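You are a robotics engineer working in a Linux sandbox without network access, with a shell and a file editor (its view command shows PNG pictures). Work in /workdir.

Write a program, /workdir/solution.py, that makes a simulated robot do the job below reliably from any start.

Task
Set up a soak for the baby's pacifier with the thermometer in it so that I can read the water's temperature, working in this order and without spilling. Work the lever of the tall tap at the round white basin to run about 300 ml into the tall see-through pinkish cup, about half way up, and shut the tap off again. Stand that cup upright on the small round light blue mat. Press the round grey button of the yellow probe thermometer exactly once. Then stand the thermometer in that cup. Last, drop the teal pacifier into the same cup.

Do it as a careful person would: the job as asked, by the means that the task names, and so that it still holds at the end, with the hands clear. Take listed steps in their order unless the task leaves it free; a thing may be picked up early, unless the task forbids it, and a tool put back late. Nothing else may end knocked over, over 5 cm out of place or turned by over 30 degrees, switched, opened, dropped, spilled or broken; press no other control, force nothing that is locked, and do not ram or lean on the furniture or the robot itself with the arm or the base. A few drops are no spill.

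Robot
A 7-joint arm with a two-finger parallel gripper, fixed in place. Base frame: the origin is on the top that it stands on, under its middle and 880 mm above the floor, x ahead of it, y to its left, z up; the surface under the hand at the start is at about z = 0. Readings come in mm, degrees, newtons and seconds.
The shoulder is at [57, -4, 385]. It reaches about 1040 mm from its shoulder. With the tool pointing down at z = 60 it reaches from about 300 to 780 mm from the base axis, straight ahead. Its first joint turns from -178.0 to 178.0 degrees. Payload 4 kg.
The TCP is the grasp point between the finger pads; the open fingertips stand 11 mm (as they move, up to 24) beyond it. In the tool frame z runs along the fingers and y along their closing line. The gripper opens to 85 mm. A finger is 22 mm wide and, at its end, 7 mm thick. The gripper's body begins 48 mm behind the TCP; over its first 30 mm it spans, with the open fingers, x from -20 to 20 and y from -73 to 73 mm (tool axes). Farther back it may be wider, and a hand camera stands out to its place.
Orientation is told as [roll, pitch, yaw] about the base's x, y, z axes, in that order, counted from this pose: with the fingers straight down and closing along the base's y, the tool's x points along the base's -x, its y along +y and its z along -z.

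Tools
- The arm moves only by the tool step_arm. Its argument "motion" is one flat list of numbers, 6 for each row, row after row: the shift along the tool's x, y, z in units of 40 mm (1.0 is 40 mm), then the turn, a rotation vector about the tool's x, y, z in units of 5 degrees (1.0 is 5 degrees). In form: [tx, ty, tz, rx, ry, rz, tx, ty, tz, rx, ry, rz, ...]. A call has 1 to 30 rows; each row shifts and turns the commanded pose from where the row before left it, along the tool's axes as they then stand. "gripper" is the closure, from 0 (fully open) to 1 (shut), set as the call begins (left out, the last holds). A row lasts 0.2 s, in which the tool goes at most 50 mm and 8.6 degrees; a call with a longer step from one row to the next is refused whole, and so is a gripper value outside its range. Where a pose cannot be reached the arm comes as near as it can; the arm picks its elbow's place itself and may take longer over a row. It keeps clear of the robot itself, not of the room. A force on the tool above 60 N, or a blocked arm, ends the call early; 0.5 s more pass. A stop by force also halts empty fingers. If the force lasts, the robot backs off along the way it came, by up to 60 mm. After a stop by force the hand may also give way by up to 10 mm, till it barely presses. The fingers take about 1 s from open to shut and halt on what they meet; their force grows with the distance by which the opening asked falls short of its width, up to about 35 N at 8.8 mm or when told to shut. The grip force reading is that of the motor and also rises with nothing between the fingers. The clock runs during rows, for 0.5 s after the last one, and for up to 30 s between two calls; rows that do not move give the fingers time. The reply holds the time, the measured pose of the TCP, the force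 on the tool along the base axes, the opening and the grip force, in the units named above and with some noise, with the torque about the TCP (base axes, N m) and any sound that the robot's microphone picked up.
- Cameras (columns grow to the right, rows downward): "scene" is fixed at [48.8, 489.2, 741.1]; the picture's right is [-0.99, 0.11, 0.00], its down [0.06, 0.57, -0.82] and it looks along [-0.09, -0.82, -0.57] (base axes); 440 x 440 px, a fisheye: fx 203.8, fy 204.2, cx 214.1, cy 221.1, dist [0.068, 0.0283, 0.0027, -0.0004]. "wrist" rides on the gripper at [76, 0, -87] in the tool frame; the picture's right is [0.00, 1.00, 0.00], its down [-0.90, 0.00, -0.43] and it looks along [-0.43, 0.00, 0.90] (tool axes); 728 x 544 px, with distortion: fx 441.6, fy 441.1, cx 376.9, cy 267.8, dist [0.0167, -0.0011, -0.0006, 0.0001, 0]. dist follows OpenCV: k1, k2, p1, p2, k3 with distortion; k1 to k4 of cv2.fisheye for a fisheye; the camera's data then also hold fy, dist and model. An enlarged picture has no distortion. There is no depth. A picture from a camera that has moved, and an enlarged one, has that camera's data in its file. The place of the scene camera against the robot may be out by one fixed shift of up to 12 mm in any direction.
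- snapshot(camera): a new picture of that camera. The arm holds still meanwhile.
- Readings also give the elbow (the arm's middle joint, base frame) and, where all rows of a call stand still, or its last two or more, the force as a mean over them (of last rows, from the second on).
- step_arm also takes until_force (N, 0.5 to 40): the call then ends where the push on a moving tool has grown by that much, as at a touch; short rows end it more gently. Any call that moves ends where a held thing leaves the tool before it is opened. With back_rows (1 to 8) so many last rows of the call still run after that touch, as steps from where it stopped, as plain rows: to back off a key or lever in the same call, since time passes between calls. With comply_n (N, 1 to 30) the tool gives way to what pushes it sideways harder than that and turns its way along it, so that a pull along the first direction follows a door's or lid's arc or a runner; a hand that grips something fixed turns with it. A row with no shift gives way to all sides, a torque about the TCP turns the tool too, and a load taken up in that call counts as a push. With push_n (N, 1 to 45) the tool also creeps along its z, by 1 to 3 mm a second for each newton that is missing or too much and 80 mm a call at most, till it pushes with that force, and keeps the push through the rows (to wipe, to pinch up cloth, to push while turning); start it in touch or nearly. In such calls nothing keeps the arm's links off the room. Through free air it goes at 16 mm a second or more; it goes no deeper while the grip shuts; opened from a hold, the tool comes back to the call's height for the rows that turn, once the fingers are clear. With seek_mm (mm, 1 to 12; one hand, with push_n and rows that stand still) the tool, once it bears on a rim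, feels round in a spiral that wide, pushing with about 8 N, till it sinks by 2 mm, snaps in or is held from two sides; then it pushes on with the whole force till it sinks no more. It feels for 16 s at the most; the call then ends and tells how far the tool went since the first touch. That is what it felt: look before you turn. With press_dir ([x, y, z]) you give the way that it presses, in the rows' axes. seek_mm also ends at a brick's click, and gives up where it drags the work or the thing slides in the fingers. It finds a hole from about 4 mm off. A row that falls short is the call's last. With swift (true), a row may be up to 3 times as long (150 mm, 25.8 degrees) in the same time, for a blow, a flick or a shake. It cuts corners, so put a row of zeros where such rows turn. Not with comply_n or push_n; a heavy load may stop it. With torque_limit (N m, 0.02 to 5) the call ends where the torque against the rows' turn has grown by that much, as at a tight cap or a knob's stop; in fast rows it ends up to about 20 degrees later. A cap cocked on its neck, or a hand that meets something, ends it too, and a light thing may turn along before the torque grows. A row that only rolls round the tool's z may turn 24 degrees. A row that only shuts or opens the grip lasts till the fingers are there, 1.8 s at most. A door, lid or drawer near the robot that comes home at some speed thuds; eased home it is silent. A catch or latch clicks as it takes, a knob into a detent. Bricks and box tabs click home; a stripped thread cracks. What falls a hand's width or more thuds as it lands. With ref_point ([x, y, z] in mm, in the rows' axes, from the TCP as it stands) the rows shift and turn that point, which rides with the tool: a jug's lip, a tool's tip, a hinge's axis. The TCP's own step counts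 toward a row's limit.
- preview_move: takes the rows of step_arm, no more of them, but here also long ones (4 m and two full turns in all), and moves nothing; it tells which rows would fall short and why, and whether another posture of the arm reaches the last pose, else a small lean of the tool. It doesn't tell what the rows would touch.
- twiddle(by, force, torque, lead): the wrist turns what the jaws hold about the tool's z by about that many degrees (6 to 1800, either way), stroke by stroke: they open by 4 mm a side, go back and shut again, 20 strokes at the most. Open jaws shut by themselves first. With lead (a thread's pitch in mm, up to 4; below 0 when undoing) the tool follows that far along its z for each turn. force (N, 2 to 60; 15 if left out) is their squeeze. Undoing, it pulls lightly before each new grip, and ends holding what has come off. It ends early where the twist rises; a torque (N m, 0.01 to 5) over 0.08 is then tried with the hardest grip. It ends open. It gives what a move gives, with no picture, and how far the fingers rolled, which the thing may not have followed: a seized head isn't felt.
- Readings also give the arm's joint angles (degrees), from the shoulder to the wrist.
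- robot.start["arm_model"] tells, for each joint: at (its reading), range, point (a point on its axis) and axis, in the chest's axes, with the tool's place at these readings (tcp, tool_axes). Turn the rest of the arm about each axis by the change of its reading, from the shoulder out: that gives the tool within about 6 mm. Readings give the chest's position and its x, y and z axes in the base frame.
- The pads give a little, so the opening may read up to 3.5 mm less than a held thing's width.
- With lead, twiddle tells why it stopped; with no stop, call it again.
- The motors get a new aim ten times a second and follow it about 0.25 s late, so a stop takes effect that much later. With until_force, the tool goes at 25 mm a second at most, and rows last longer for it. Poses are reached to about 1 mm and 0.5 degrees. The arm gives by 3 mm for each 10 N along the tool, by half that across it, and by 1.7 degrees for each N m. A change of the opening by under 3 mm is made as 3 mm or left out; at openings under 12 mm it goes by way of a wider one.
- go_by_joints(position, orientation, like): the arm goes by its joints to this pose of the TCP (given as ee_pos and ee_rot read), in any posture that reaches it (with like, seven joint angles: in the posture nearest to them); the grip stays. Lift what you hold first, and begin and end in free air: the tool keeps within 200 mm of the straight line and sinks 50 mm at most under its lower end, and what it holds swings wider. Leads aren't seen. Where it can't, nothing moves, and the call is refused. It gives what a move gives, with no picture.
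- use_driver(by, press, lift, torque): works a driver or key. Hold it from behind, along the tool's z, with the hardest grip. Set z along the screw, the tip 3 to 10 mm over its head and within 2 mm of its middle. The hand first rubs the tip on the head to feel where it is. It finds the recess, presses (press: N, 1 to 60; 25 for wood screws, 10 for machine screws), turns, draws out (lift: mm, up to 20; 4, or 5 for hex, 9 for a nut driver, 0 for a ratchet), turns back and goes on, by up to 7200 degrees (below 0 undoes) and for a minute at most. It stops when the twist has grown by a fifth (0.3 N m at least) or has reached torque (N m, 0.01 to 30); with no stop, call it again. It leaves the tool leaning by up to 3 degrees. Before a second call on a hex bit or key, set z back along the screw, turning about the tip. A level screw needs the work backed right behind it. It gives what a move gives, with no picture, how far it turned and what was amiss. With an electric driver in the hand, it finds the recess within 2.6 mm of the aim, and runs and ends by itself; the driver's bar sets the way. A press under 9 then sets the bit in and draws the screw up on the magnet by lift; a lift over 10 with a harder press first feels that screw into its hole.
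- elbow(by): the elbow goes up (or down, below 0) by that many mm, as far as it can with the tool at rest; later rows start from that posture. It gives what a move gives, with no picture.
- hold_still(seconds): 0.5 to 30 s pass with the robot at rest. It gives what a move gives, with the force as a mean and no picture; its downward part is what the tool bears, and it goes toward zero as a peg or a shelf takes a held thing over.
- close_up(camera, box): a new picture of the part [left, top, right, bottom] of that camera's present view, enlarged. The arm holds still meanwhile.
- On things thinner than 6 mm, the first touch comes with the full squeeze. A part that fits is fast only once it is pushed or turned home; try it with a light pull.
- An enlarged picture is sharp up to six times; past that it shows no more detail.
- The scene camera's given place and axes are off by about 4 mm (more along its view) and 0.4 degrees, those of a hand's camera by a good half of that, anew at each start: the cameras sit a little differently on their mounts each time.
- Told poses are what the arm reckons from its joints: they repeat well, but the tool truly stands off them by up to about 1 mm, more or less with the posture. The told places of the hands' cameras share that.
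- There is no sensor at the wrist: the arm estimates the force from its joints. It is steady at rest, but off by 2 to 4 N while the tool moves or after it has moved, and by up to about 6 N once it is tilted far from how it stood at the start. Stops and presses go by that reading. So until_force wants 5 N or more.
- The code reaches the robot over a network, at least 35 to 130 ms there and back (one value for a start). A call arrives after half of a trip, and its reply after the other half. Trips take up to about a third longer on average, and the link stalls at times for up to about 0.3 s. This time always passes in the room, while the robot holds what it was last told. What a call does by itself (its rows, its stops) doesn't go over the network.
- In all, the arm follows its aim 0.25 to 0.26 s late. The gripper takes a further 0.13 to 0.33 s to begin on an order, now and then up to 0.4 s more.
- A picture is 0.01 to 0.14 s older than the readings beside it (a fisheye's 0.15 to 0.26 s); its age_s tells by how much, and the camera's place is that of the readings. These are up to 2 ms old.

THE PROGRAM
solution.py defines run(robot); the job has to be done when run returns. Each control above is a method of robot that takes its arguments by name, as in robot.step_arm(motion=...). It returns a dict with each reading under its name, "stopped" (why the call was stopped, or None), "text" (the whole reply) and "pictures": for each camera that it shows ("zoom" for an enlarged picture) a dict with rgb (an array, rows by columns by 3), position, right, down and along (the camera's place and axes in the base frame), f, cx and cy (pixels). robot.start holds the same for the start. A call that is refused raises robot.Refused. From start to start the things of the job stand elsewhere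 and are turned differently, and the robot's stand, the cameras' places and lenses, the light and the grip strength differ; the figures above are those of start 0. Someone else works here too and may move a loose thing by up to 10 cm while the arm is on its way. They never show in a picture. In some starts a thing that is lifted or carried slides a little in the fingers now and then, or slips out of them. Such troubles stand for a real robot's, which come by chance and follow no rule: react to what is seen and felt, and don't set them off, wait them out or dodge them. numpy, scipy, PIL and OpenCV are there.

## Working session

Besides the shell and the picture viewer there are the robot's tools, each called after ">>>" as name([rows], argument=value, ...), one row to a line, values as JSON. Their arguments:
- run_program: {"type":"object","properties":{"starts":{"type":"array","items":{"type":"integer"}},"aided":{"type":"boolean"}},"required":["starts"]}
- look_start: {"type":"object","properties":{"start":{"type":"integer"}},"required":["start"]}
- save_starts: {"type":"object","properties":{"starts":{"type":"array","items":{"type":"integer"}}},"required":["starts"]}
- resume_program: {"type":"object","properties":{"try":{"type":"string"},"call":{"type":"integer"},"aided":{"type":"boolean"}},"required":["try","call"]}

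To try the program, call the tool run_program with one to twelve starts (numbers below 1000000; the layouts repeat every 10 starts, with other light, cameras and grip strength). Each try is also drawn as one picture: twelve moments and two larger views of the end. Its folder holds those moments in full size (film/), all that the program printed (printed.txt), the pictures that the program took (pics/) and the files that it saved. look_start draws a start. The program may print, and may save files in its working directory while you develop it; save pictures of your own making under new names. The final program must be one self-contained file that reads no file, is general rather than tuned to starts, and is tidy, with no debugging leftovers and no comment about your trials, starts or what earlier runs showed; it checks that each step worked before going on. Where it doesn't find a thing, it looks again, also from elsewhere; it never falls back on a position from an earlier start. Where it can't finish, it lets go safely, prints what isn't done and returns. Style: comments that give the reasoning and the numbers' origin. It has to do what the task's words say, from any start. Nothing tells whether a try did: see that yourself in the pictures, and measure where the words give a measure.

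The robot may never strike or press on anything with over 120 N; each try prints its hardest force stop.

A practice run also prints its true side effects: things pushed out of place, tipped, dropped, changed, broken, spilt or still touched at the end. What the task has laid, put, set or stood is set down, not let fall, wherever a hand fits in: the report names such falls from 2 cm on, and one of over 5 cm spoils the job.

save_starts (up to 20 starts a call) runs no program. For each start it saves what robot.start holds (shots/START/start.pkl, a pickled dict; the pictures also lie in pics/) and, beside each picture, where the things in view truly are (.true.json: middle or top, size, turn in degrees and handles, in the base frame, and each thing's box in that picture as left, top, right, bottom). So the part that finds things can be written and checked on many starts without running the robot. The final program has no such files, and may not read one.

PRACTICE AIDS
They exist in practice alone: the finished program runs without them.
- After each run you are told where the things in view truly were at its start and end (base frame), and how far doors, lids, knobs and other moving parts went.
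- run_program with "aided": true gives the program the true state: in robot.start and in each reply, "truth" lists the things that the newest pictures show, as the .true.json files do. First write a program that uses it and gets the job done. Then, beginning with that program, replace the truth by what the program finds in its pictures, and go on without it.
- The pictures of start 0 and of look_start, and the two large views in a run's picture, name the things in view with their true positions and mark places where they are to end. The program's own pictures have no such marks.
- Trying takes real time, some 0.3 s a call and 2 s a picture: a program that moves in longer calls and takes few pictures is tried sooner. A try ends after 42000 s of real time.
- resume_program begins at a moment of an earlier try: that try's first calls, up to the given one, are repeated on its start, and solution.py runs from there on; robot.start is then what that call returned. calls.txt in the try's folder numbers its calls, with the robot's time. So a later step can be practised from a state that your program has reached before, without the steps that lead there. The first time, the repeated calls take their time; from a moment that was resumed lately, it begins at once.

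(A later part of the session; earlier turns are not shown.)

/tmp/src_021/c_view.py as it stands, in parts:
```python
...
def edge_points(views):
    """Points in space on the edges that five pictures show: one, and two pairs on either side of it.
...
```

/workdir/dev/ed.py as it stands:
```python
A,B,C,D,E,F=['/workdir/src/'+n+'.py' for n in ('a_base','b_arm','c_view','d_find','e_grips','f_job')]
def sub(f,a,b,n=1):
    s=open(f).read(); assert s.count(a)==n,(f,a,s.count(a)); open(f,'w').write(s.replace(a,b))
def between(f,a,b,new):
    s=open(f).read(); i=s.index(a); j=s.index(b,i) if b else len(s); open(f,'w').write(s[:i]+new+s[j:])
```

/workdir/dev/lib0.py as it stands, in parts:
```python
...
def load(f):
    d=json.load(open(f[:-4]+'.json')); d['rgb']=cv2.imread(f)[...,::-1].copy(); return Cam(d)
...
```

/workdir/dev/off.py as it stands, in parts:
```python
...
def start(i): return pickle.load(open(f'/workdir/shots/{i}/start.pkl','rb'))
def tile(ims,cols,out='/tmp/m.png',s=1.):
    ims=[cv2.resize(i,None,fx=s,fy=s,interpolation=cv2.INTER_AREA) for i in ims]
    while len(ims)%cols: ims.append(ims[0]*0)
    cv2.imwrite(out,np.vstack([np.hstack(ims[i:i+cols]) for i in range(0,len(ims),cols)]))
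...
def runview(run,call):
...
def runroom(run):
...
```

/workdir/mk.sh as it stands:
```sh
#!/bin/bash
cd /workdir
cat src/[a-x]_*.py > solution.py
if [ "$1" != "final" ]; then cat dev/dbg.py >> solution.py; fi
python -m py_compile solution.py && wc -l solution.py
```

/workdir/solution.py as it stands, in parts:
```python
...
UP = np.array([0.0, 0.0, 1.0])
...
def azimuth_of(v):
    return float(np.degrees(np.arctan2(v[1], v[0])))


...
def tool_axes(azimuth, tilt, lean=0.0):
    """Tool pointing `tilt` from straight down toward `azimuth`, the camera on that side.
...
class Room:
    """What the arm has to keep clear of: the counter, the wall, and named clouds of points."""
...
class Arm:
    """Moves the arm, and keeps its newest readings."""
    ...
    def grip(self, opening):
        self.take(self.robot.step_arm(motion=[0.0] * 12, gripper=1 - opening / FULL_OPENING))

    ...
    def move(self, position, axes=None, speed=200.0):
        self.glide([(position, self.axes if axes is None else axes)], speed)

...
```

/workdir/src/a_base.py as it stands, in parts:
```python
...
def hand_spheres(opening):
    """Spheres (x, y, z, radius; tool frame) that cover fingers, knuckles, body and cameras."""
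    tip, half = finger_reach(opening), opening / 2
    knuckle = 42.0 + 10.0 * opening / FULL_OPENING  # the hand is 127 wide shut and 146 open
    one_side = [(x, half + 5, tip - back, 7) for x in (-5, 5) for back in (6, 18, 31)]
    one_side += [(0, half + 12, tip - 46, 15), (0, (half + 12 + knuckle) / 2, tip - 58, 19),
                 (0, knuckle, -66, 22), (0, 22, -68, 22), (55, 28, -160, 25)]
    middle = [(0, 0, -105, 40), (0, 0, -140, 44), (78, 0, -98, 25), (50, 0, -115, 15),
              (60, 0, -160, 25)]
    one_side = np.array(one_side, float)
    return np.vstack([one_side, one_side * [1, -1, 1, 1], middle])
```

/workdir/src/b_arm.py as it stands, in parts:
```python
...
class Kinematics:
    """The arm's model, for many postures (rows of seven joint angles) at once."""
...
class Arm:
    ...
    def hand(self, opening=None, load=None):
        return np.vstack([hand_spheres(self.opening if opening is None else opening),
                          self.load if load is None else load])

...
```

View /workdir/runs/024_start136/film.png

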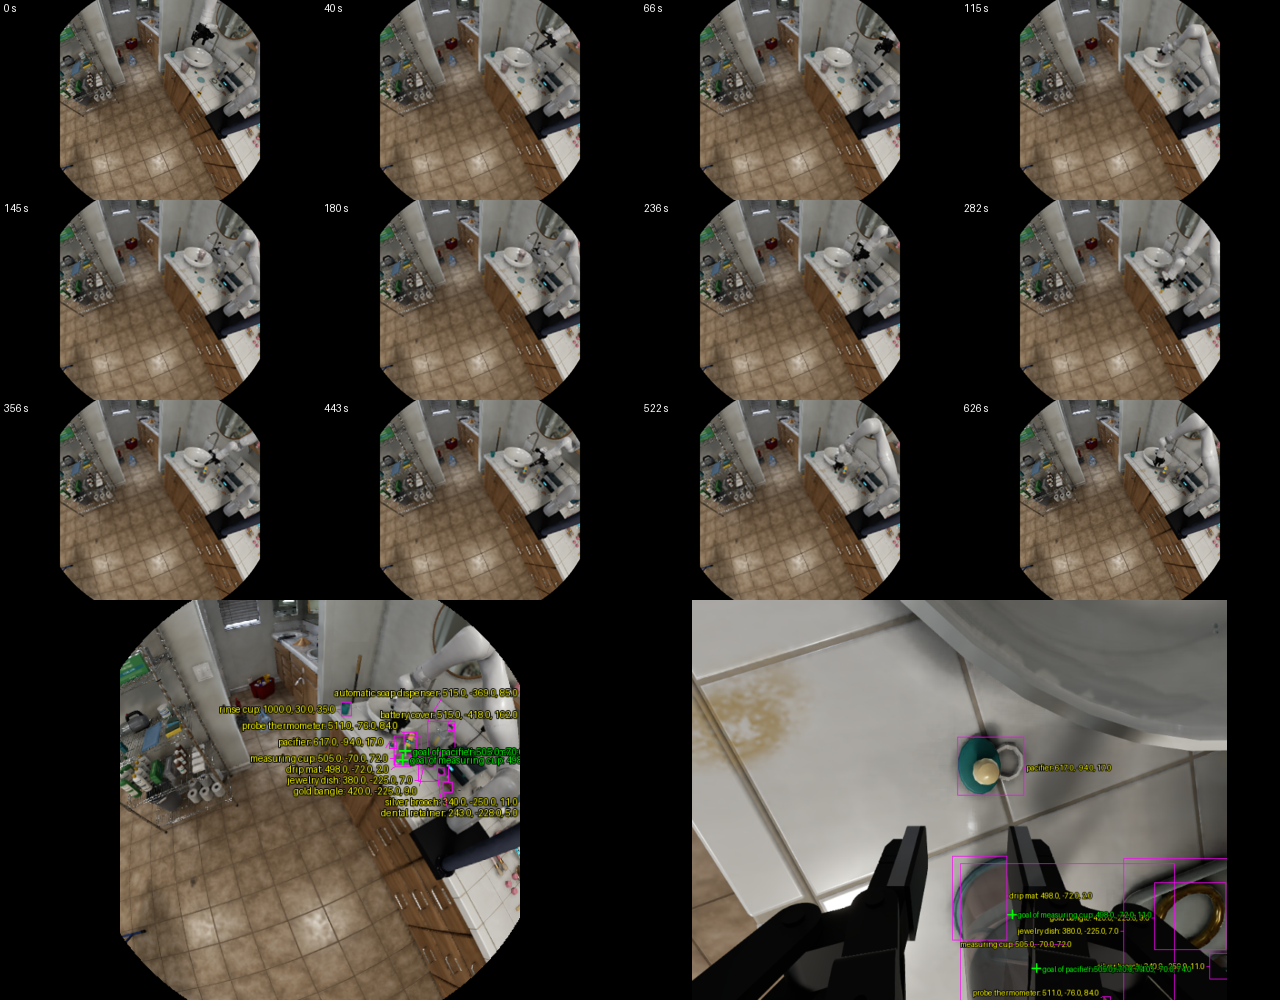

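```bash
cd /workdir; cat dev/x1.py | head -30; sed -n 200,210p runs/024_start136/calls.txt | cut -c1-200; ./mk.sh final; cat >> solution.py <<'EOF'

def run(robot):
    np.set_printoptions(precision=1, suppress=True)
    r = robot.start
    print(r["ee_pos"], r["ee_rot"], r["ft_force"])
    robot.snapshot(camera="wrist")
    for k in range(13):
        r = robot.step_arm(motion=[0, 0, 3 / 40, 0, 0, 0] + [0] * 12)
        print(k, r["ee_pos"], r["ft_force"], r["ft_torque"], r["stopped"])
        if np.linalg.norm(r["ft_force"]) > 14:
            break
    robot.snapshot(camera="wrist")
    u = None
    c = robot.snapshot(camera="scene")["pictures"]["scene"]
    d = np.array(r["ee_pos"]) + [0, 0, 70] - np.array(c["position"])
    x, y, z = d @ c["right"], d @ c["down"], d @ c["along"]
    th = np.arctan2(np.hypot(x, y), z); rr = c["f"] * th * (1 + 0.068 * th ** 2)
    u, v = c["cx"] + rr * x / np.hypot(x, y), c["cy"] + rr * y / np.hypot(x, y)
    robot.close_up(camera="scene", box=[int(u - 35), int(v - 35), int(u + 35), int(v + 35)])
EOF
```

```text
import pickle
def _exp(robot):
    st=dict(pickle.load(open('/workdir/shots/2/start.pkl','rb'))); st.update({k:v for k,v in robot.start.items() if k not in('chest axes','chest position')})
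    robot.start=st
    arm=Arm(robot,Room())
    foot=np.array([546,-446.2,0.]); az=azimuth_of(foot)
    TILT,D=10,20
    slope=5.7
    def grip(foot,az): return (foot+(CUP_RIM_R-4.5)*heading(az+90)+(CUP_HEIGHT-D)*UP, tool_axes(az,TILT,-slope))
    g=grip(foot,az)
    arm.move(*lifted(g,87)); arm.feel(*g,force=8); arm.grip(0)
    arm.move(*lifted(g,25),speed=60)
    arm.look()
    arm.move(*lifted(g,160),speed=130)
    arm.move(g[0]+160*UP+np.array([-111,-273,0]),speed=130)
    arm.look()
    for k in range(3):
        arm.move(g[0]+160*UP+np.array([-30,-60,0]),speed=130)
        arm.move(g[0]+160*UP+np.array([-111,-273,0]),speed=130)
        arm.look()
_run=_exp
200 407.2 s step_arm
201 412.4 s go_by_joints
202 414.5 s go_by_joints
203 415.9 s step_arm
204 415.9 s snapshot
205 417.3 s step_arm
206 419.1 s step_arm
207 419.8 s step_arm
208 421.0 s step_arm
209 422.8 s go_by_joints
210 424.8 s go_by_joints
1740 solution.py
```

>>> resume_program(try="024_start136", call=205)

```text
start 136: the program ran to its end; ended at 431 s after 16 calls; force stops 0; side effects: clear cup is still touched; picture: runs/025_start136/film.png
truly, at the start (base frame, mm): measuring cup middle [682.0, 56.0, 68.0], turned 118.0 degrees; drip mat middle [498.0, -72.0, 2.0], turned -133.0 degrees; probe thermometer middle [370.0, 42.0, 7.0], turned -62.0 degrees; pacifier middle [617.0, -94.0, 17.0], turned -12.0 degrees
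truly, at the end (base frame, mm): measuring cup middle [508.0, -72.0, 72.0], turned 81.0 degrees; drip mat middle [498.0, -72.0, 2.0], turned -133.0 degrees; probe thermometer start button middle [537.0, -98.0, 152.0], slid to -0.0 (shut 0.0, open 2.0); probe thermometer middle [516.0, -78.0, 85.0], turned 135.0 degrees; pacifier middle [617.0, -94.0, 17.0], turned -12.0 degrees; gold bangle middle [420.0, -225.0, 9.0], turned 180.0 degrees; jewelry dish middle [380.0, -225.0, 7.0], turned 180.0 degrees; rechargeable battery middle [480.0, -330.0, 25.0], turned 180.0 degrees; silver brooch middle [340.0, -250.0, 11.0], turned 180.0 degrees; automatic soap dispenser middle [515.0, -369.0, 85.0], turned 180.0 degrees; battery cover middle [515.0, -418.0, 162.0], turned to -0.0 degrees (shut 0.0, open 120.0); rinse cup middle [1000.0, 30.0, 35.0], turned -90.0 degrees; dental retainer middle [243.0, -228.0, 5.0], turned -160.0 degrees; counter tap middle [766.0, -480.0, 152.0], turned to 0.0 degrees (shut 0.0, open 45.0)
truly, parts that move: toothpaste tube lid turns from 0 (shut) to 150 (open) degrees: -0 at the start, -0 to -0 on the way, -0 at the end; battery cover turns from 0 (shut) to 120 (open) degrees: -0 at the start, -0 to -0 on the way, -0 at the end; ultrasonic cleaner lid turns from 0 (shut) to 105 (open) degrees: -0 at the start, -0 to -0 on the way, -0 at the end; counter tap turns from 0 (shut) to 45 (open) degrees: 0 at the start, 0 to 12.8 on the way, 0 at the end; nail care drawer slides from 0 (shut) to 380 (open) mm: 0 at the start, 0 to 0 on the way, 0 at the end; probe thermometer start button slides from 0 (shut) to 2 (open) mm: -0 at the start, -0 to -0 on the way, -0 at the end
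[610.6, -72.9, 82.2] [10.1, 9.8, 163.8] [-0.9, -1.4, -0.8]
0 [610.0, -73.8, 78.9] [0.7, 1.0, 0.0] [-0.14, 0.06, -0.04] None
1 [610.8, -73.9, 75.6] [-0.3, -0.3, 0.7] [0.09, -0.15, 0.01] None
2 [611.2, -75.3, 72.8] [0.2, 0.7, 0.7] [0.02, -0.02, 0.02] None
3 [611.6, -75.2, 69.7] [-0.2, 0.2, 0.4] [0.1, -0.07, 0.09] None
4 [612.3, -76.6, 67.5] [-0.3, -0.2, -0.2] [0.1, -0.1, 0.07] None
5 [612.2, -76.4, 64.8] [-0.4, 0.2, 1.2] [0.01, -0.03, -0.02] None
6 [612.4, -77.4, 63.1] [-1.4, 0.3, 2.8] [0.1, -0.04, -0.07] None
7 [613.1, -77.7, 61.3] [-0.2, 0.9, 5.6] [0.1, 0.21, -0.16] None
8 [614.3, -77.9, 60.0] [-1.2, 2.3, 7.1] [-0.1, 0.17, -0.09] None
9 [615.4, -78.7, 58.8] [0.6, 2.5, 9.3] [-0.11, 0.57, -0.17] None
10 [615.9, -78.8, 57.1] [0.6, 1.3, 12.2] [0.18, 0.76, -0.14] None
11 [617.2, -79.5, 56.0] [0.7, 1.4, 14.2] [0.19, 0.92, -0.17] None
```

```bash
cd /workdir; ls runs/025_start136/pics | tail -5; python - <<'EOF'
import cv2,glob
f=sorted(glob.glob('/workdir/runs/025_start136/pics/*.png'))
z=[x for x in f if 'zoom' in x][-1]; w=[x for x in f if 'wrist' in x][-1]
a=cv2.imread(z); b=cv2.imread(w); print(a.shape)
a=cv2.resize(a,(700,700),interpolation=cv2.INTER_CUBIC); b=cv2.resize(b,(int(728*700/544),700))
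cv2.imwrite('/tmp/m.png',cv2.hconcat([a,b]))
EOF
```

```text
252_wrist.png
253_scene.json
253_scene.png
254_zoom.json
254_zoom.png
(440, 440, 3)
```

View /tmp/m.png

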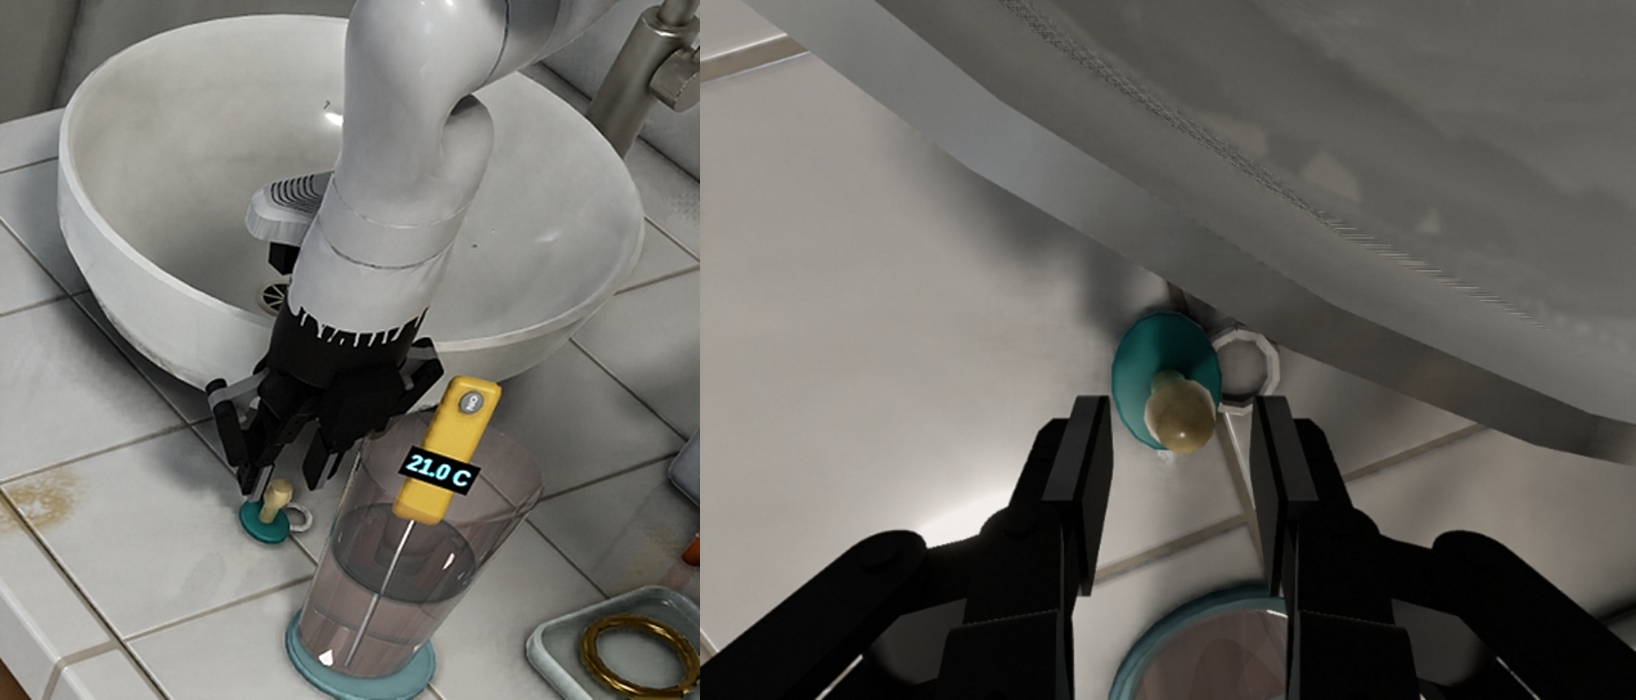

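```bash
cd /workdir; ./mk.sh final; cat >> solution.py <<'EOF'

def run(robot):
    import pickle
    np.set_printoptions(precision=1, suppress=True)
    arm = Arm(robot, Room())
    arm.grip(32)
    c = robot.snapshot(camera="scene")["pictures"]["scene"]
    eye = np.array(c["position"]); print(eye)
    out = []
    P = np.array([380., 200., 430.])
    arm.move(P, speed=150)
    to_eye = eye - (P + 100 * UP); az = azimuth_of(to_eye)
    for a, tilt, lean in ((az + 90, 0, 22), (az + 45, 0, 0), (az, -22, 0), (az + 180, 22, 0)):
        try:
            arm.move(P, tool_axes(a, tilt, lean), speed=200)
        except Failed as e:
            print(e)
        d = arm.position - 90 * arm.axes[:, 2] - eye
        x, y, z = d @ c["right"], d @ c["down"], d @ c["along"]
        th = np.arctan2(np.hypot(x, y), z); rr = c["f"] * th * (1 + 0.068 * th ** 2 + 0.0283 * th ** 4)
        u, v = c["cx"] + rr * x / np.hypot(x, y), c["cy"] + rr * y / np.hypot(x, y)
        print(u, v, arm.position, arm.joints)
        pic = robot.close_up(camera="scene", box=[int(max(u - 65, 0)), int(max(v - 65, 0)), int(u + 65), int(v + 65)])["pictures"]["zoom"]
        out.append((dict(pic), arm.position, arm.axes))
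    pickle.dump(out, open("hand.pkl", "wb"))
EOF
```

```text
1740 solution.py
```

>>> run_program(starts=[0])

```text
start 0: the program ran to its end; ended at 24 s after 12 calls; force stops 0; side effects: none; picture: runs/026_start0/film.png
truly, at the start (base frame, mm): measuring cup middle [739.0, 50.0, 68.0], turned -91.0 degrees; drip mat middle [627.0, -34.0, 2.0], turned -73.0 degrees; probe thermometer start button middle [333.0, -18.0, 16.0], slid to -0.0 (shut 0.0, open 2.0); probe thermometer middle [274.0, -62.0, 7.0], turned -143.0 degrees; pacifier middle [681.0, -234.0, 17.0], turned 180.0 degrees
truly, at the end (base frame, mm): measuring cup middle [739.0, 50.0, 68.0], turned -91.0 degrees; drip mat middle [627.0, -34.0, 2.0], turned -73.0 degrees; probe thermometer start button middle [333.0, -18.0, 16.0], slid to -0.0 (shut 0.0, open 2.0); probe thermometer middle [274.0, -62.0, 7.0], turned -143.0 degrees; pacifier middle [681.0, -234.0, 17.0], turned 180.0 degrees
truly, parts that move: probe thermometer start button slides from 0 (shut) to 2 (open) mm: -0 at the start, -0 to -0 on the way, -0 at the end
[ 48.8 489.2 741.1]
41.101644765534104 248.95661727527397 [380.5 199.5 430.6] [ -6.9  30.5 -87.4  96.2  48.8  96.  144.8]
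35.46149111779599 240.13509374032785 [380.5 199.7 429.8] [-21.   30.  -84.1  90.1  30.   87.1 120.1]
41.02370659987926 249.3979300280123 [380.  200.2 429.9] [  0.1  17.3 -64.2  96.1  36.7  84.1  68.2]
41.08491236075048 249.6985514797137 [379.8 200.4 429.7] [  21.5   10.5  -33.6   96.6   28.1   78.7 -102.4]
```

```bash
cd /workdir; ls runs/026_start0; cat > dev/n3.py <<'EOF'
exec(open('/workdir/dev/off.py').read())
out=pickle.load(open('/workdir/runs/026_start0/hand.pkl','rb'))
ims=[]
for pic,p,ax in out:
    im=np.uint8(255*(np.array(pic['rgb'])[...,::-1]/255.)**0.5); S=1.8
    im=cv2.resize(im,None,fx=S,fy=S,interpolation=cv2.INTER_CUBIC)
    def pr(P):
        d=P-np.array(pic['position']); z=d@pic['along']
        return np.array([(pic['cx']+pic['f']*(d@pic['right'])/z+.5)*S-.5,(pic['cy']+pic['f']*(d@pic['down'])/z+.5)*S-.5]),z
    for s in hand_spheres(32):
        u,z=pr(p+ax@s[:3]); cv2.circle(im,(int(u[0]),int(u[1])),int(s[3]*pic['f']*S/z),(0,0,255),1,cv2.LINE_AA)
    ims.append(im)
tile(ims,2)
EOF
python dev/n3.py
```

```text
calls.txt
film
film.png
hand.pkl
pics
printed.txt
solution.py
```

View /tmp/m.png

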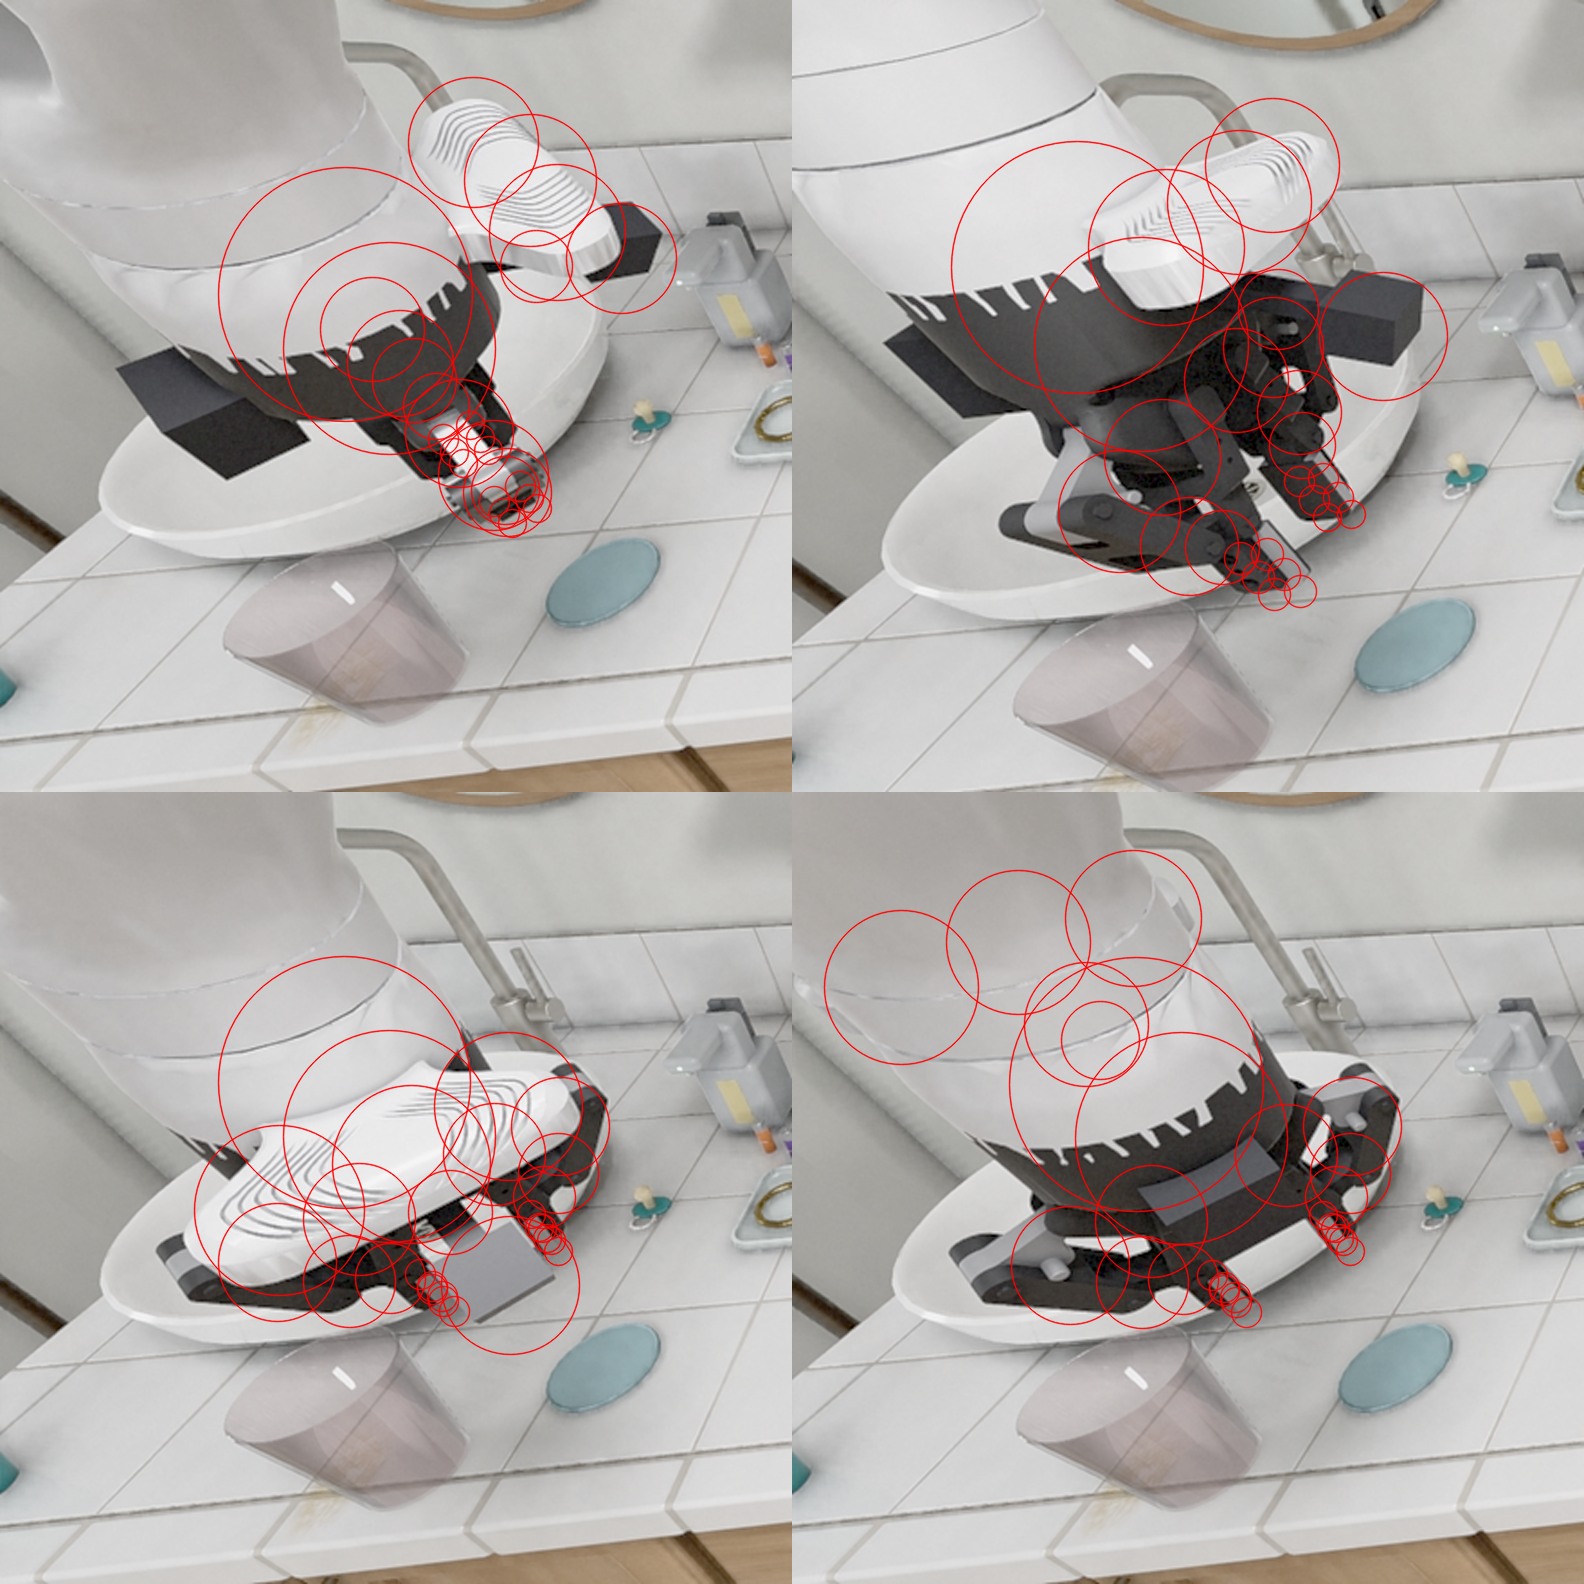

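```bash
cd /workdir; ./mk.sh final; cat >> solution.py <<'EOF'

def run(robot):
    import pickle
    np.set_printoptions(precision=1, suppress=True)
    arm = Arm(robot, Room())
    c = robot.snapshot(camera="scene")["pictures"]["scene"]
    eye = np.array(c["position"]); print(eye)
    out = []
    P = np.array([400., 120., 500.])
    arm.move(P, speed=150)
    to_eye = eye - (P + 90 * UP); az = azimuth_of(to_eye); el = np.degrees(np.arcsin(to_eye[2] / np.linalg.norm(to_eye)))
    for a, tilt, lean, w in ((az + 90, 0, -el, 32), (az + 180, -el, 0, 32), (az + 180, -el, 0, 0), (az + 180, -el, 0, 52), (az + 180, -el, 0, 85), (az + 270, 0, el, 32)):
        try:
            ax = tool_axes(a, tilt, lean)
            arm.move(P + 90 * UP + 90 * ax[:, 2], ax, speed=200)
        except Failed as e:
            print(e)
        arm.grip(w)
        d = arm.position - 90 * arm.axes[:, 2] - eye
        x, y, z = d @ c["right"], d @ c["down"], d @ c["along"]
        th = np.arctan2(np.hypot(x, y), z); rr = c["f"] * th * (1 + 0.068 * th ** 2 + 0.0283 * th ** 4)
        u, v = c["cx"] + rr * x / np.hypot(x, y), c["cy"] + rr * y / np.hypot(x, y)
        print(u, v, arm.position, arm.joints, d @ arm.axes)
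        pic = robot.close_up(camera="scene", box=[int(max(u - 55, 0)), int(max(v - 55, 0)), int(u + 55), int(v + 55)])["pictures"]["zoom"]
        out.append((dict(pic), arm.position, arm.axes, arm.opening))
    pickle.dump(out, open("hand.pkl", "wb"))
EOF
```

```text
1740 solution.py
```

>>> run_program(starts=[0])

```text
start 0: the program ran to its end; ended at 25 s after 21 calls; force stops 0; side effects: none; picture: runs/027_start0/film.png
truly, at the start (base frame, mm): measuring cup middle [739.0, 50.0, 68.0], turned -91.0 degrees; drip mat middle [627.0, -34.0, 2.0], turned -73.0 degrees; probe thermometer start button middle [333.0, -18.0, 16.0], slid to -0.0 (shut 0.0, open 2.0); probe thermometer middle [274.0, -62.0, 7.0], turned -143.0 degrees; pacifier middle [681.0, -234.0, 17.0], turned 180.0 degrees
truly, at the end (base frame, mm): measuring cup middle [739.0, 50.0, 68.0], turned -91.0 degrees; drip mat middle [627.0, -34.0, 2.0], turned -73.0 degrees; probe thermometer middle [274.0, -62.0, 7.0], turned -143.0 degrees; pacifier middle [681.0, -234.0, 17.0], turned 180.0 degrees
truly, parts that move: probe thermometer start button slides from 0 (shut) to 2 (open) mm: -0 at the start, -0 to -0 on the way, -0 at the end
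[ 48.8 489.2 741.1]
34.948052637748276 192.18118175849693 [382.1 139.  503.6] [ -35.3   43.5 -104.8   77.9   28.2  104.3  162. ] [   1.4 -530.8    1.3]
35.352760423242955 192.32265367455176 [381.2 139.3 503.2] [ -24.7   59.3 -127.    78.5   44.   117.5  175.3] [ 305.9 -433.6   -1.1]
36.19555525077925 192.9491942916473 [379.2 140.8 501.9] [ -24.8   59.5 -127.5   79.4   44.2  117.1  175.7] [ 314.5 -424.8    1.4]
36.87829225555819 193.32895040073896 [377.8 140.8 500.8] [ -24.4   60.2 -128.4   79.8   44.5  117.4  175.6] [ 321.3 -419.3    1. ]
37.72807031774485 194.11791209315285 [375.4 142.5 499.3] [ -24.    60.8 -129.4   80.5   45.   117.5  175.4] [ 328.2 -410.8    3.8]
the arm did not get to [382. 139. 504.] (out of reach)
41.82576170297261 196.42532366825782 [366.6 146.6 493.8] [ -23.2   63.3 -133.4   84.1   46.3  117.2  175.5] [ 362.7 -372.3    6.8]
```

```bash
cd /workdir; cat > dev/n3.py <<'EOF'
exec(open('/workdir/dev/off.py').read())
out=pickle.load(open('/workdir/runs/027_start0/hand.pkl','rb'))
o2=[(a,b,c,32) for a,b,c in pickle.load(open('/workdir/runs/026_start0/hand.pkl','rb'))]
ims=[]
SH=np.array([float(x) for x in sys.argv[1:4]]) if len(sys.argv)>3 else np.zeros(3)
def flat(pic,p,ax,plane,off=0):
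    # resample onto a tool-frame plane: 3.5 px per mm, columns = x or y from -110..110, rows = z from -190..35
    a,z=np.meshgrid(np.arange(-110,110,1/3.5),np.arange(-190,35,1/3.5))
    L=np.zeros(a.shape+(3,)); L[...,plane]=a; L[...,2]=z; L[...,1-plane]=off
    d=p+L@ax.T-np.array(pic['position'])-SH; zz=d@pic['along']
    im=np.uint8(255*(np.array(pic['rgb'])[...,::-1]/255.)**0.5)
    im=cv2.remap(im,np.float32(pic['cx']+pic['f']*(d@pic['right'])/zz),np.float32(pic['cy']+pic['f']*(d@pic['down'])/zz),cv2.INTER_CUBIC)
    for t in range(-100,101,20):
        cv2.line(im,(int((t+110)*3.5),0),(int((t+110)*3.5),800),(255,200,0),1); cv2.putText(im,str(t),(int((t+110)*3.5)+2,780),0,.45,(255,0,0),1)
    for t in range(-180,31,20):
        cv2.line(im,(0,int((t+190)*3.5)),(800,int((t+190)*3.5)),(255,200,0),1); cv2.putText(im,str(t),(2,int((t+190)*3.5)-2),0,.45,(255,0,0),1)
    return im
for k,plane in ((0,0),(1,1),(2,1),(4,1)):
    pic,p,ax,w=out[k]; im=flat(pic,p,ax,plane)
    for s in hand_spheres(w): cv2.circle(im,(int((s[plane]+110)*3.5),int((s[2]+190)*3.5)),int(s[3]*3.5),(0,0,255),1,cv2.LINE_AA)
    ims.append(im)
tile(ims,2)
EOF
python dev/n3.py
```

```text
(no output)
```

View /tmp/m.png

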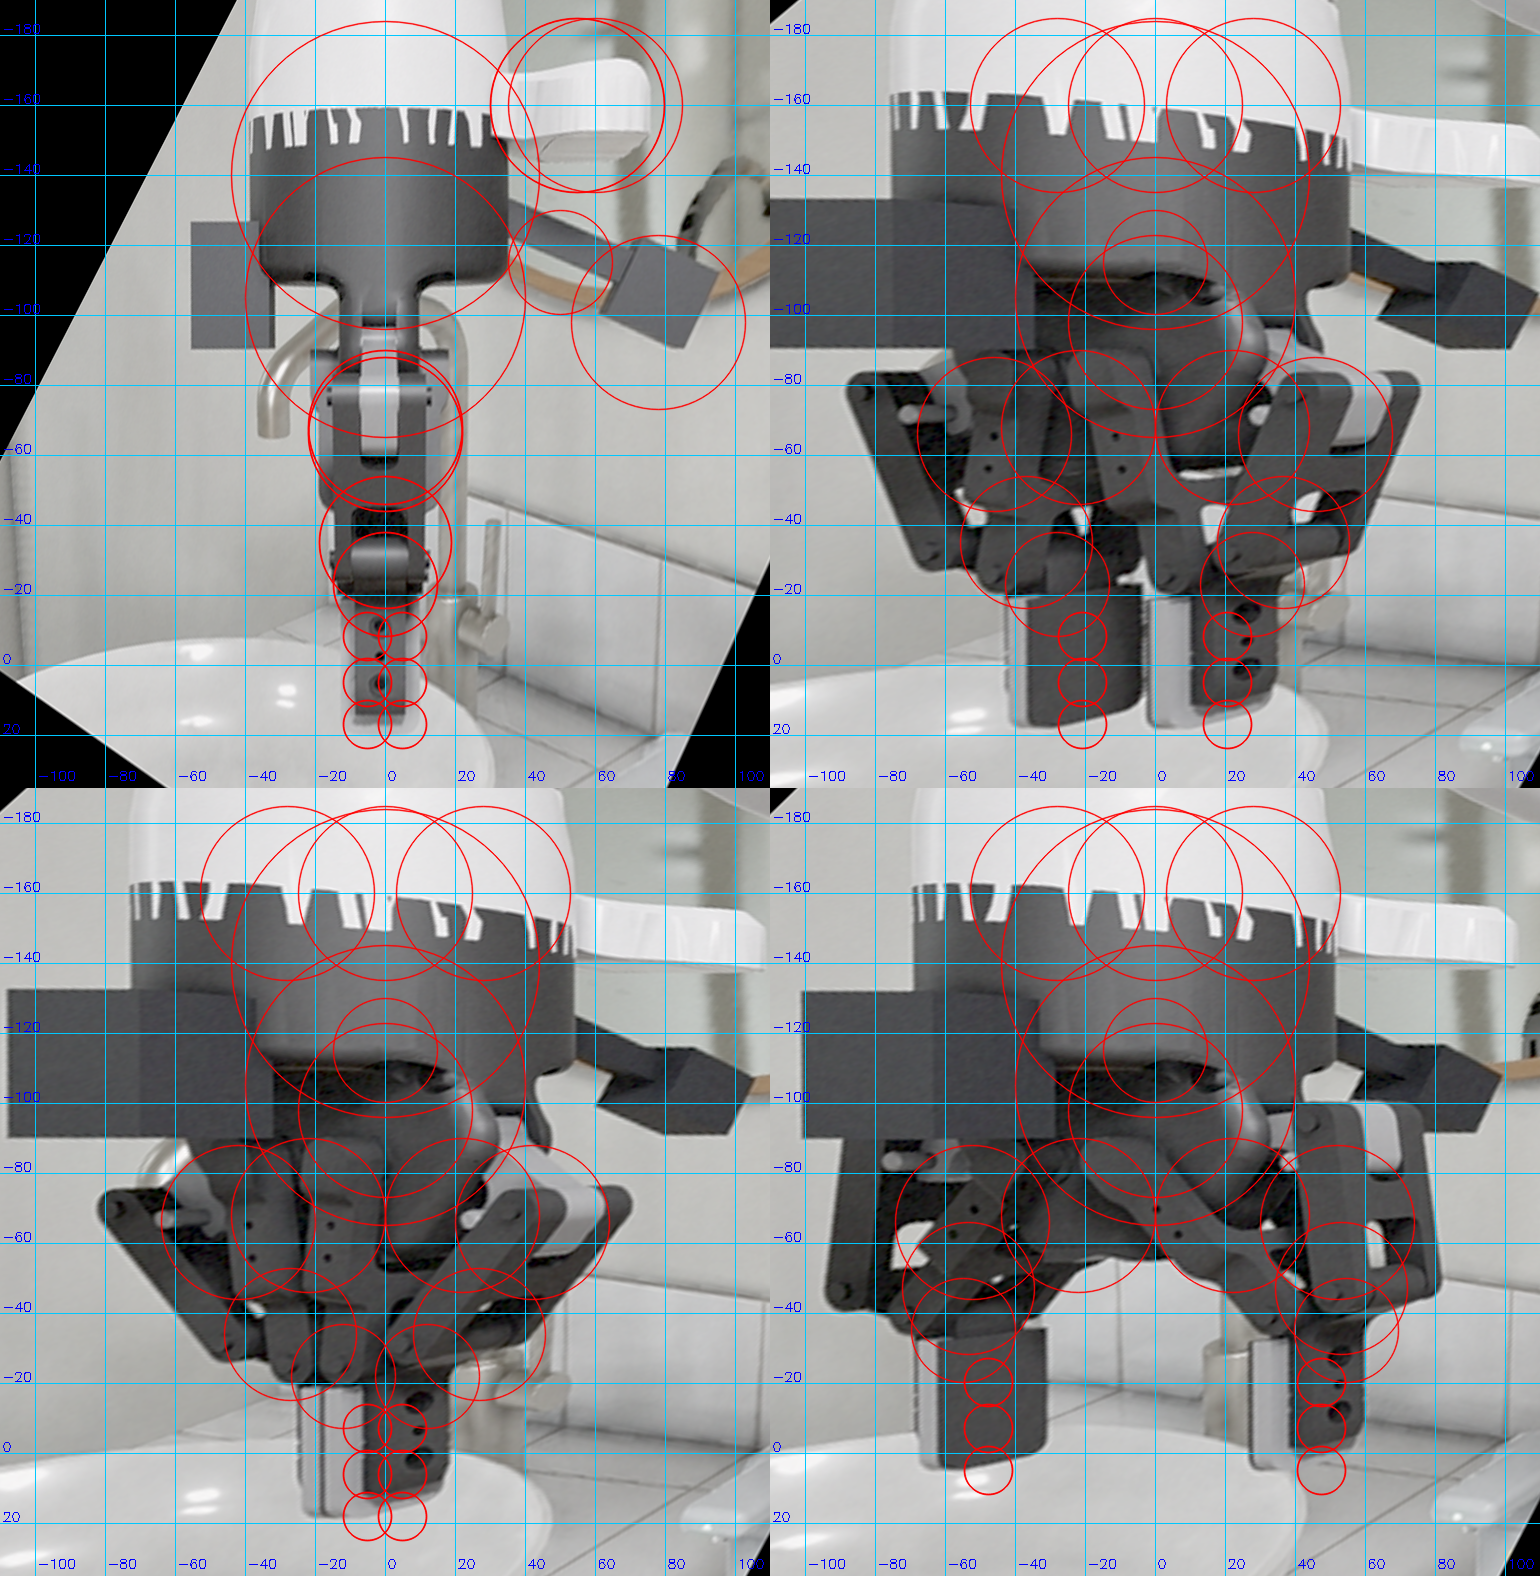

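```bash
cd /workdir; cp -r src /tmp/src_024; cat > /tmp/e.py <<'EOF'
exec(open('/workdir/dev/ed.py').read())
sub(A,'''(0, knuckle, -66, 22), (0, 22, -68, 22), (55, 28, -160, 25)]
''','''(0, knuckle, -66, 22), (0, 22, -68, 22), (55, 28, -160, 25)]
    one_side += [(-44, 11, z, 14) for z in (-93, -112)]  # the box on the hand's back
''')
EOF
python /tmp/e.py; cat > dev/n4.py <<'EOF'
exec(open('/workdir/dev/off.py').read())
run='024_start132'
vs=[runview(run,c) for c in (195,197,199,201,203)]
P=edge_points([vs[i] for i in (0,1,3,2,4)])
P=P[(P[:,0]<300)&(P[:,1]>-330)]
im=np.full((900,900,3),255,np.uint8)
def px(P): return np.c_[450-(P[:,1]+100)*2,700-P[:,0]*2]
for p,u in zip(P,px(P)):
    c=cv2.applyColorMap(np.uint8([[min(p[2]*2,250)]]),cv2.COLORMAP_JET)[0,0]; cv2.circle(im,(int(u[0]),int(u[1])),2,[int(x) for x in c],-1)
for t in range(-300,301,50):
    a=px(np.array([[t,-400.],[t,400],[-400,t],[400,t]])).astype(int); cv2.line(im,a[0],a[1],(200,200,200)); cv2.line(im,a[2],a[3],(200,200,200)); cv2.putText(im,str(t),(5,a[0][1]),0,.5,(0,0,0)); cv2.putText(im,str(t),(a[2][0],15),0,.5,(0,0,0))
n=P[(P[:,0]<140)&(P[:,1]>-160)&(P[:,2]>30)]; print(np.histogram(n[:,2],np.arange(30,200,10)))
f=glob.glob('/workdir/shots/2/pics/*scene.png')[0]; s=cv2.resize(cv2.imread(f),(900,900),interpolation=cv2.INTER_CUBIC)
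cv2.imwrite('/tmp/m.png',np.hstack([im,s]))
for i in range(10):
    st=start(i); print(i,st['chest position'],np.round(Kinematics(st).points[:2]).tolist())
EOF
python dev/n4.py; ls shots
```

```text
(array([  0,   0,   0, 875, 121,  12, 224, 727,  87,  51,  22,   0,   0,   0,   0,   0]), array([ 30,  40,  50,  60,  70,  80,  90, 100, 110, 120, 130, 140, 150, 160, 170, 180, 190]))
0 [0.0, 0.2, 384.9] [[60.0, 0.0, 257.0], [56.0, -4.0, 385.0]]
1 [-0.0, -0.1, 384.9] [[60.0, -0.0, 257.0], [64.0, 3.0, 385.0]]
2 [-0.2, 0.1, 384.9] [[60.0, 0.0, 257.0], [55.0, -2.0, 385.0]]
3 [-0.1, 0.2, 384.7] [[60.0, 0.0, 256.0], [65.0, -1.0, 385.0]]
4 [-0.0, -0.1, 384.7] [[60.0, -0.0, 256.0], [60.0, -6.0, 385.0]]
5 [-0.1, -0.0, 384.8] [[60.0, 0.0, 256.0], [65.0, -2.0, 385.0]]
6 [0.1, 0.1, 384.8] [[60.0, 0.0, 256.0], [56.0, -4.0, 385.0]]
7 [-0.2, 0.1, 384.8] [[60.0, 0.0, 256.0], [64.0, -2.0, 385.0]]
8 [0.0, -0.1, 384.9] [[60.0, -0.0, 257.0], [55.0, 2.0, 385.0]]
9 [0.1, 0.0, 384.8] [[60.0, -0.0, 256.0], [61.0, -5.0, 385.0]]
0
1
10
11
12
13
14
15
16
17
18
19
2
3
4
5
6
7
8
9
```

View /tmp/m.png

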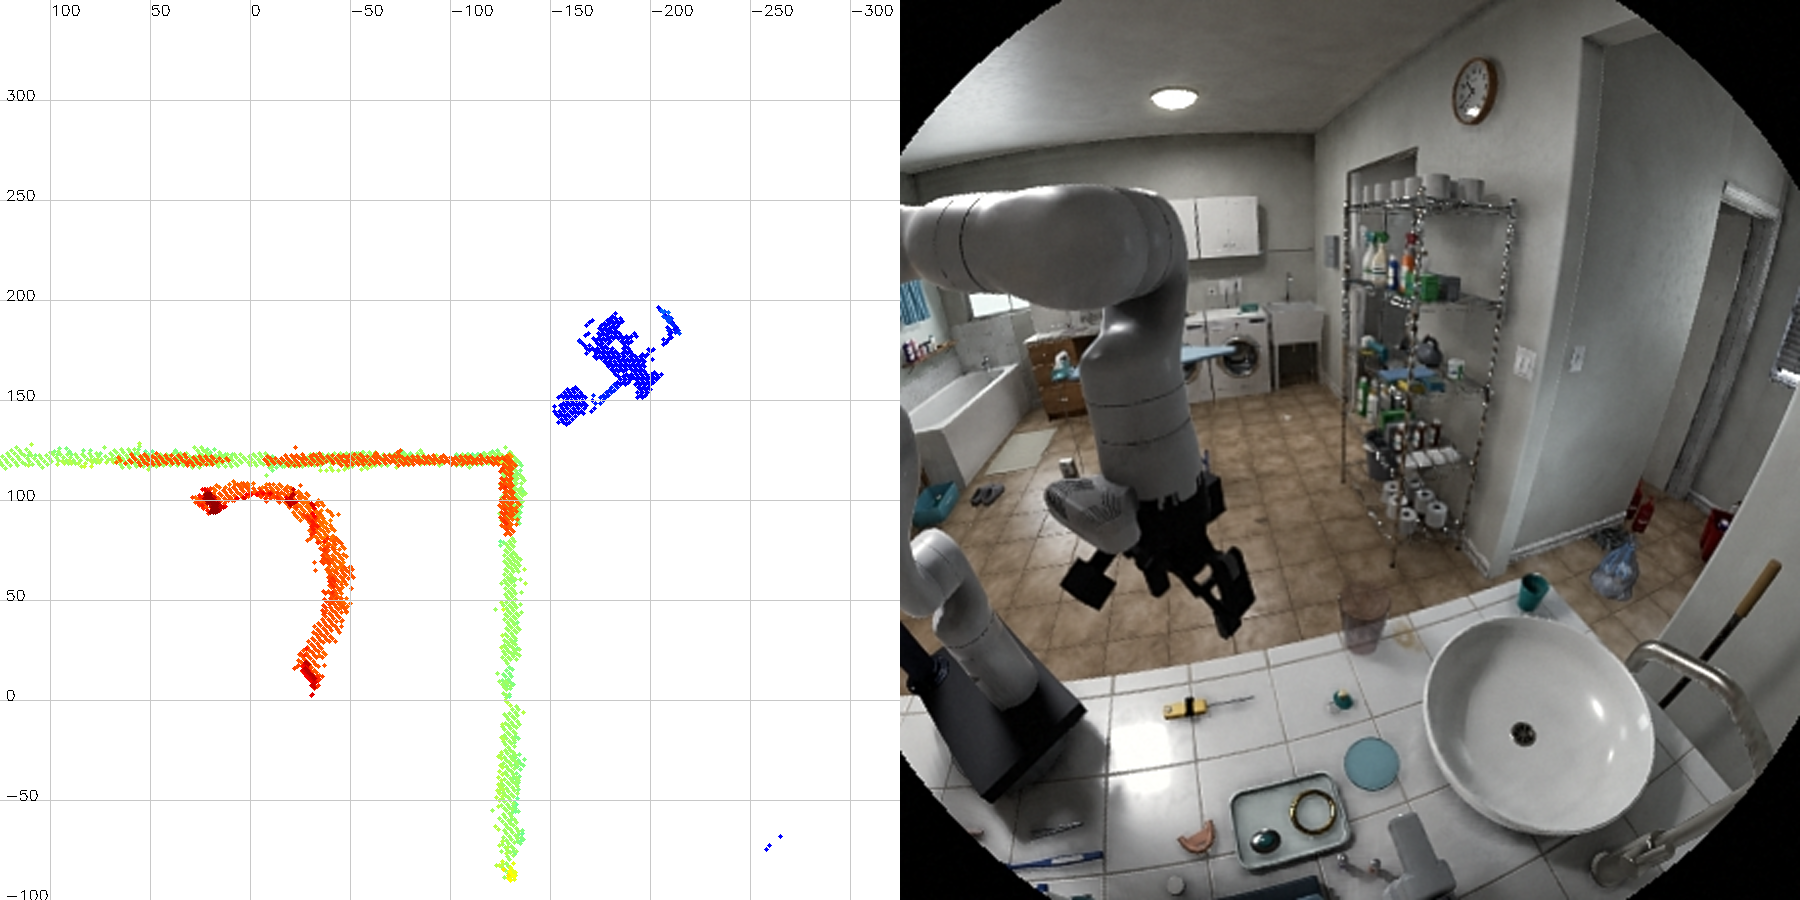

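```bash
cd /workdir; cat > dev/n5.py <<'EOF'
exec(open('/workdir/dev/off.py').read())
ims=[]; rooms={}
for k in range(130,140):
    room,V=runroom('024_start%d'%k); rooms[k%10]=(room.basin,room.edges)
    P=room.edges; P=P[(P[:,0]<300)&(np.abs(P[:,1])<300)]
    im=np.full((400,600,3),255,np.uint8)
    def px(P): return np.c_[300-P[:,1],300-P[:,0]]
    for t in range(-300,301,100):
        a=px(np.array([[t,-400.],[t,400],[-400,t],[400,t]])).astype(int); cv2.line(im,a[0],a[1],(200,200,200)); cv2.line(im,a[2],a[3],(200,200,200)); cv2.putText(im,str(t),(5,a[0][1]),0,.5,(0,0,0)); cv2.putText(im,str(t),(a[2][0],15),0,.5,(0,0,0))
    for p,u in zip(P,px(P)):
        c=cv2.applyColorMap(np.uint8([[min(p[2]*2,250)]]),cv2.COLORMAP_JET)[0,0]; cv2.circle(im,(int(u[0]),int(u[1])),2,[int(x) for x in c],-1)
    cv2.putText(im,str(k),(500,380),0,1,(0,0,0)); ims.append(im)
tile(ims,3,s=.8)
pickle.dump({k:((*b.origin[:2],b.azimuth),e) for k,(b,e) in rooms.items()},open('/workdir/dev/rooms.pkl','wb'))
EOF
time python dev/n5.py; cp /tmp/m.png /tmp/m1.png; python - <<'EOF'
import cv2,glob,numpy as np
ims=[cv2.imread(glob.glob(f'/workdir/shots/{i}/pics/*scene.png')[0]) for i in (0,1,3,4,5,7,9,12)]
cv2.imwrite('/tmp/m2.png',np.vstack([np.hstack(ims[:4]),np.hstack(ims[4:])]))
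EOF
```

```text
real	5m29.506s
user	6m21.234s
sys	0m25.829s
```

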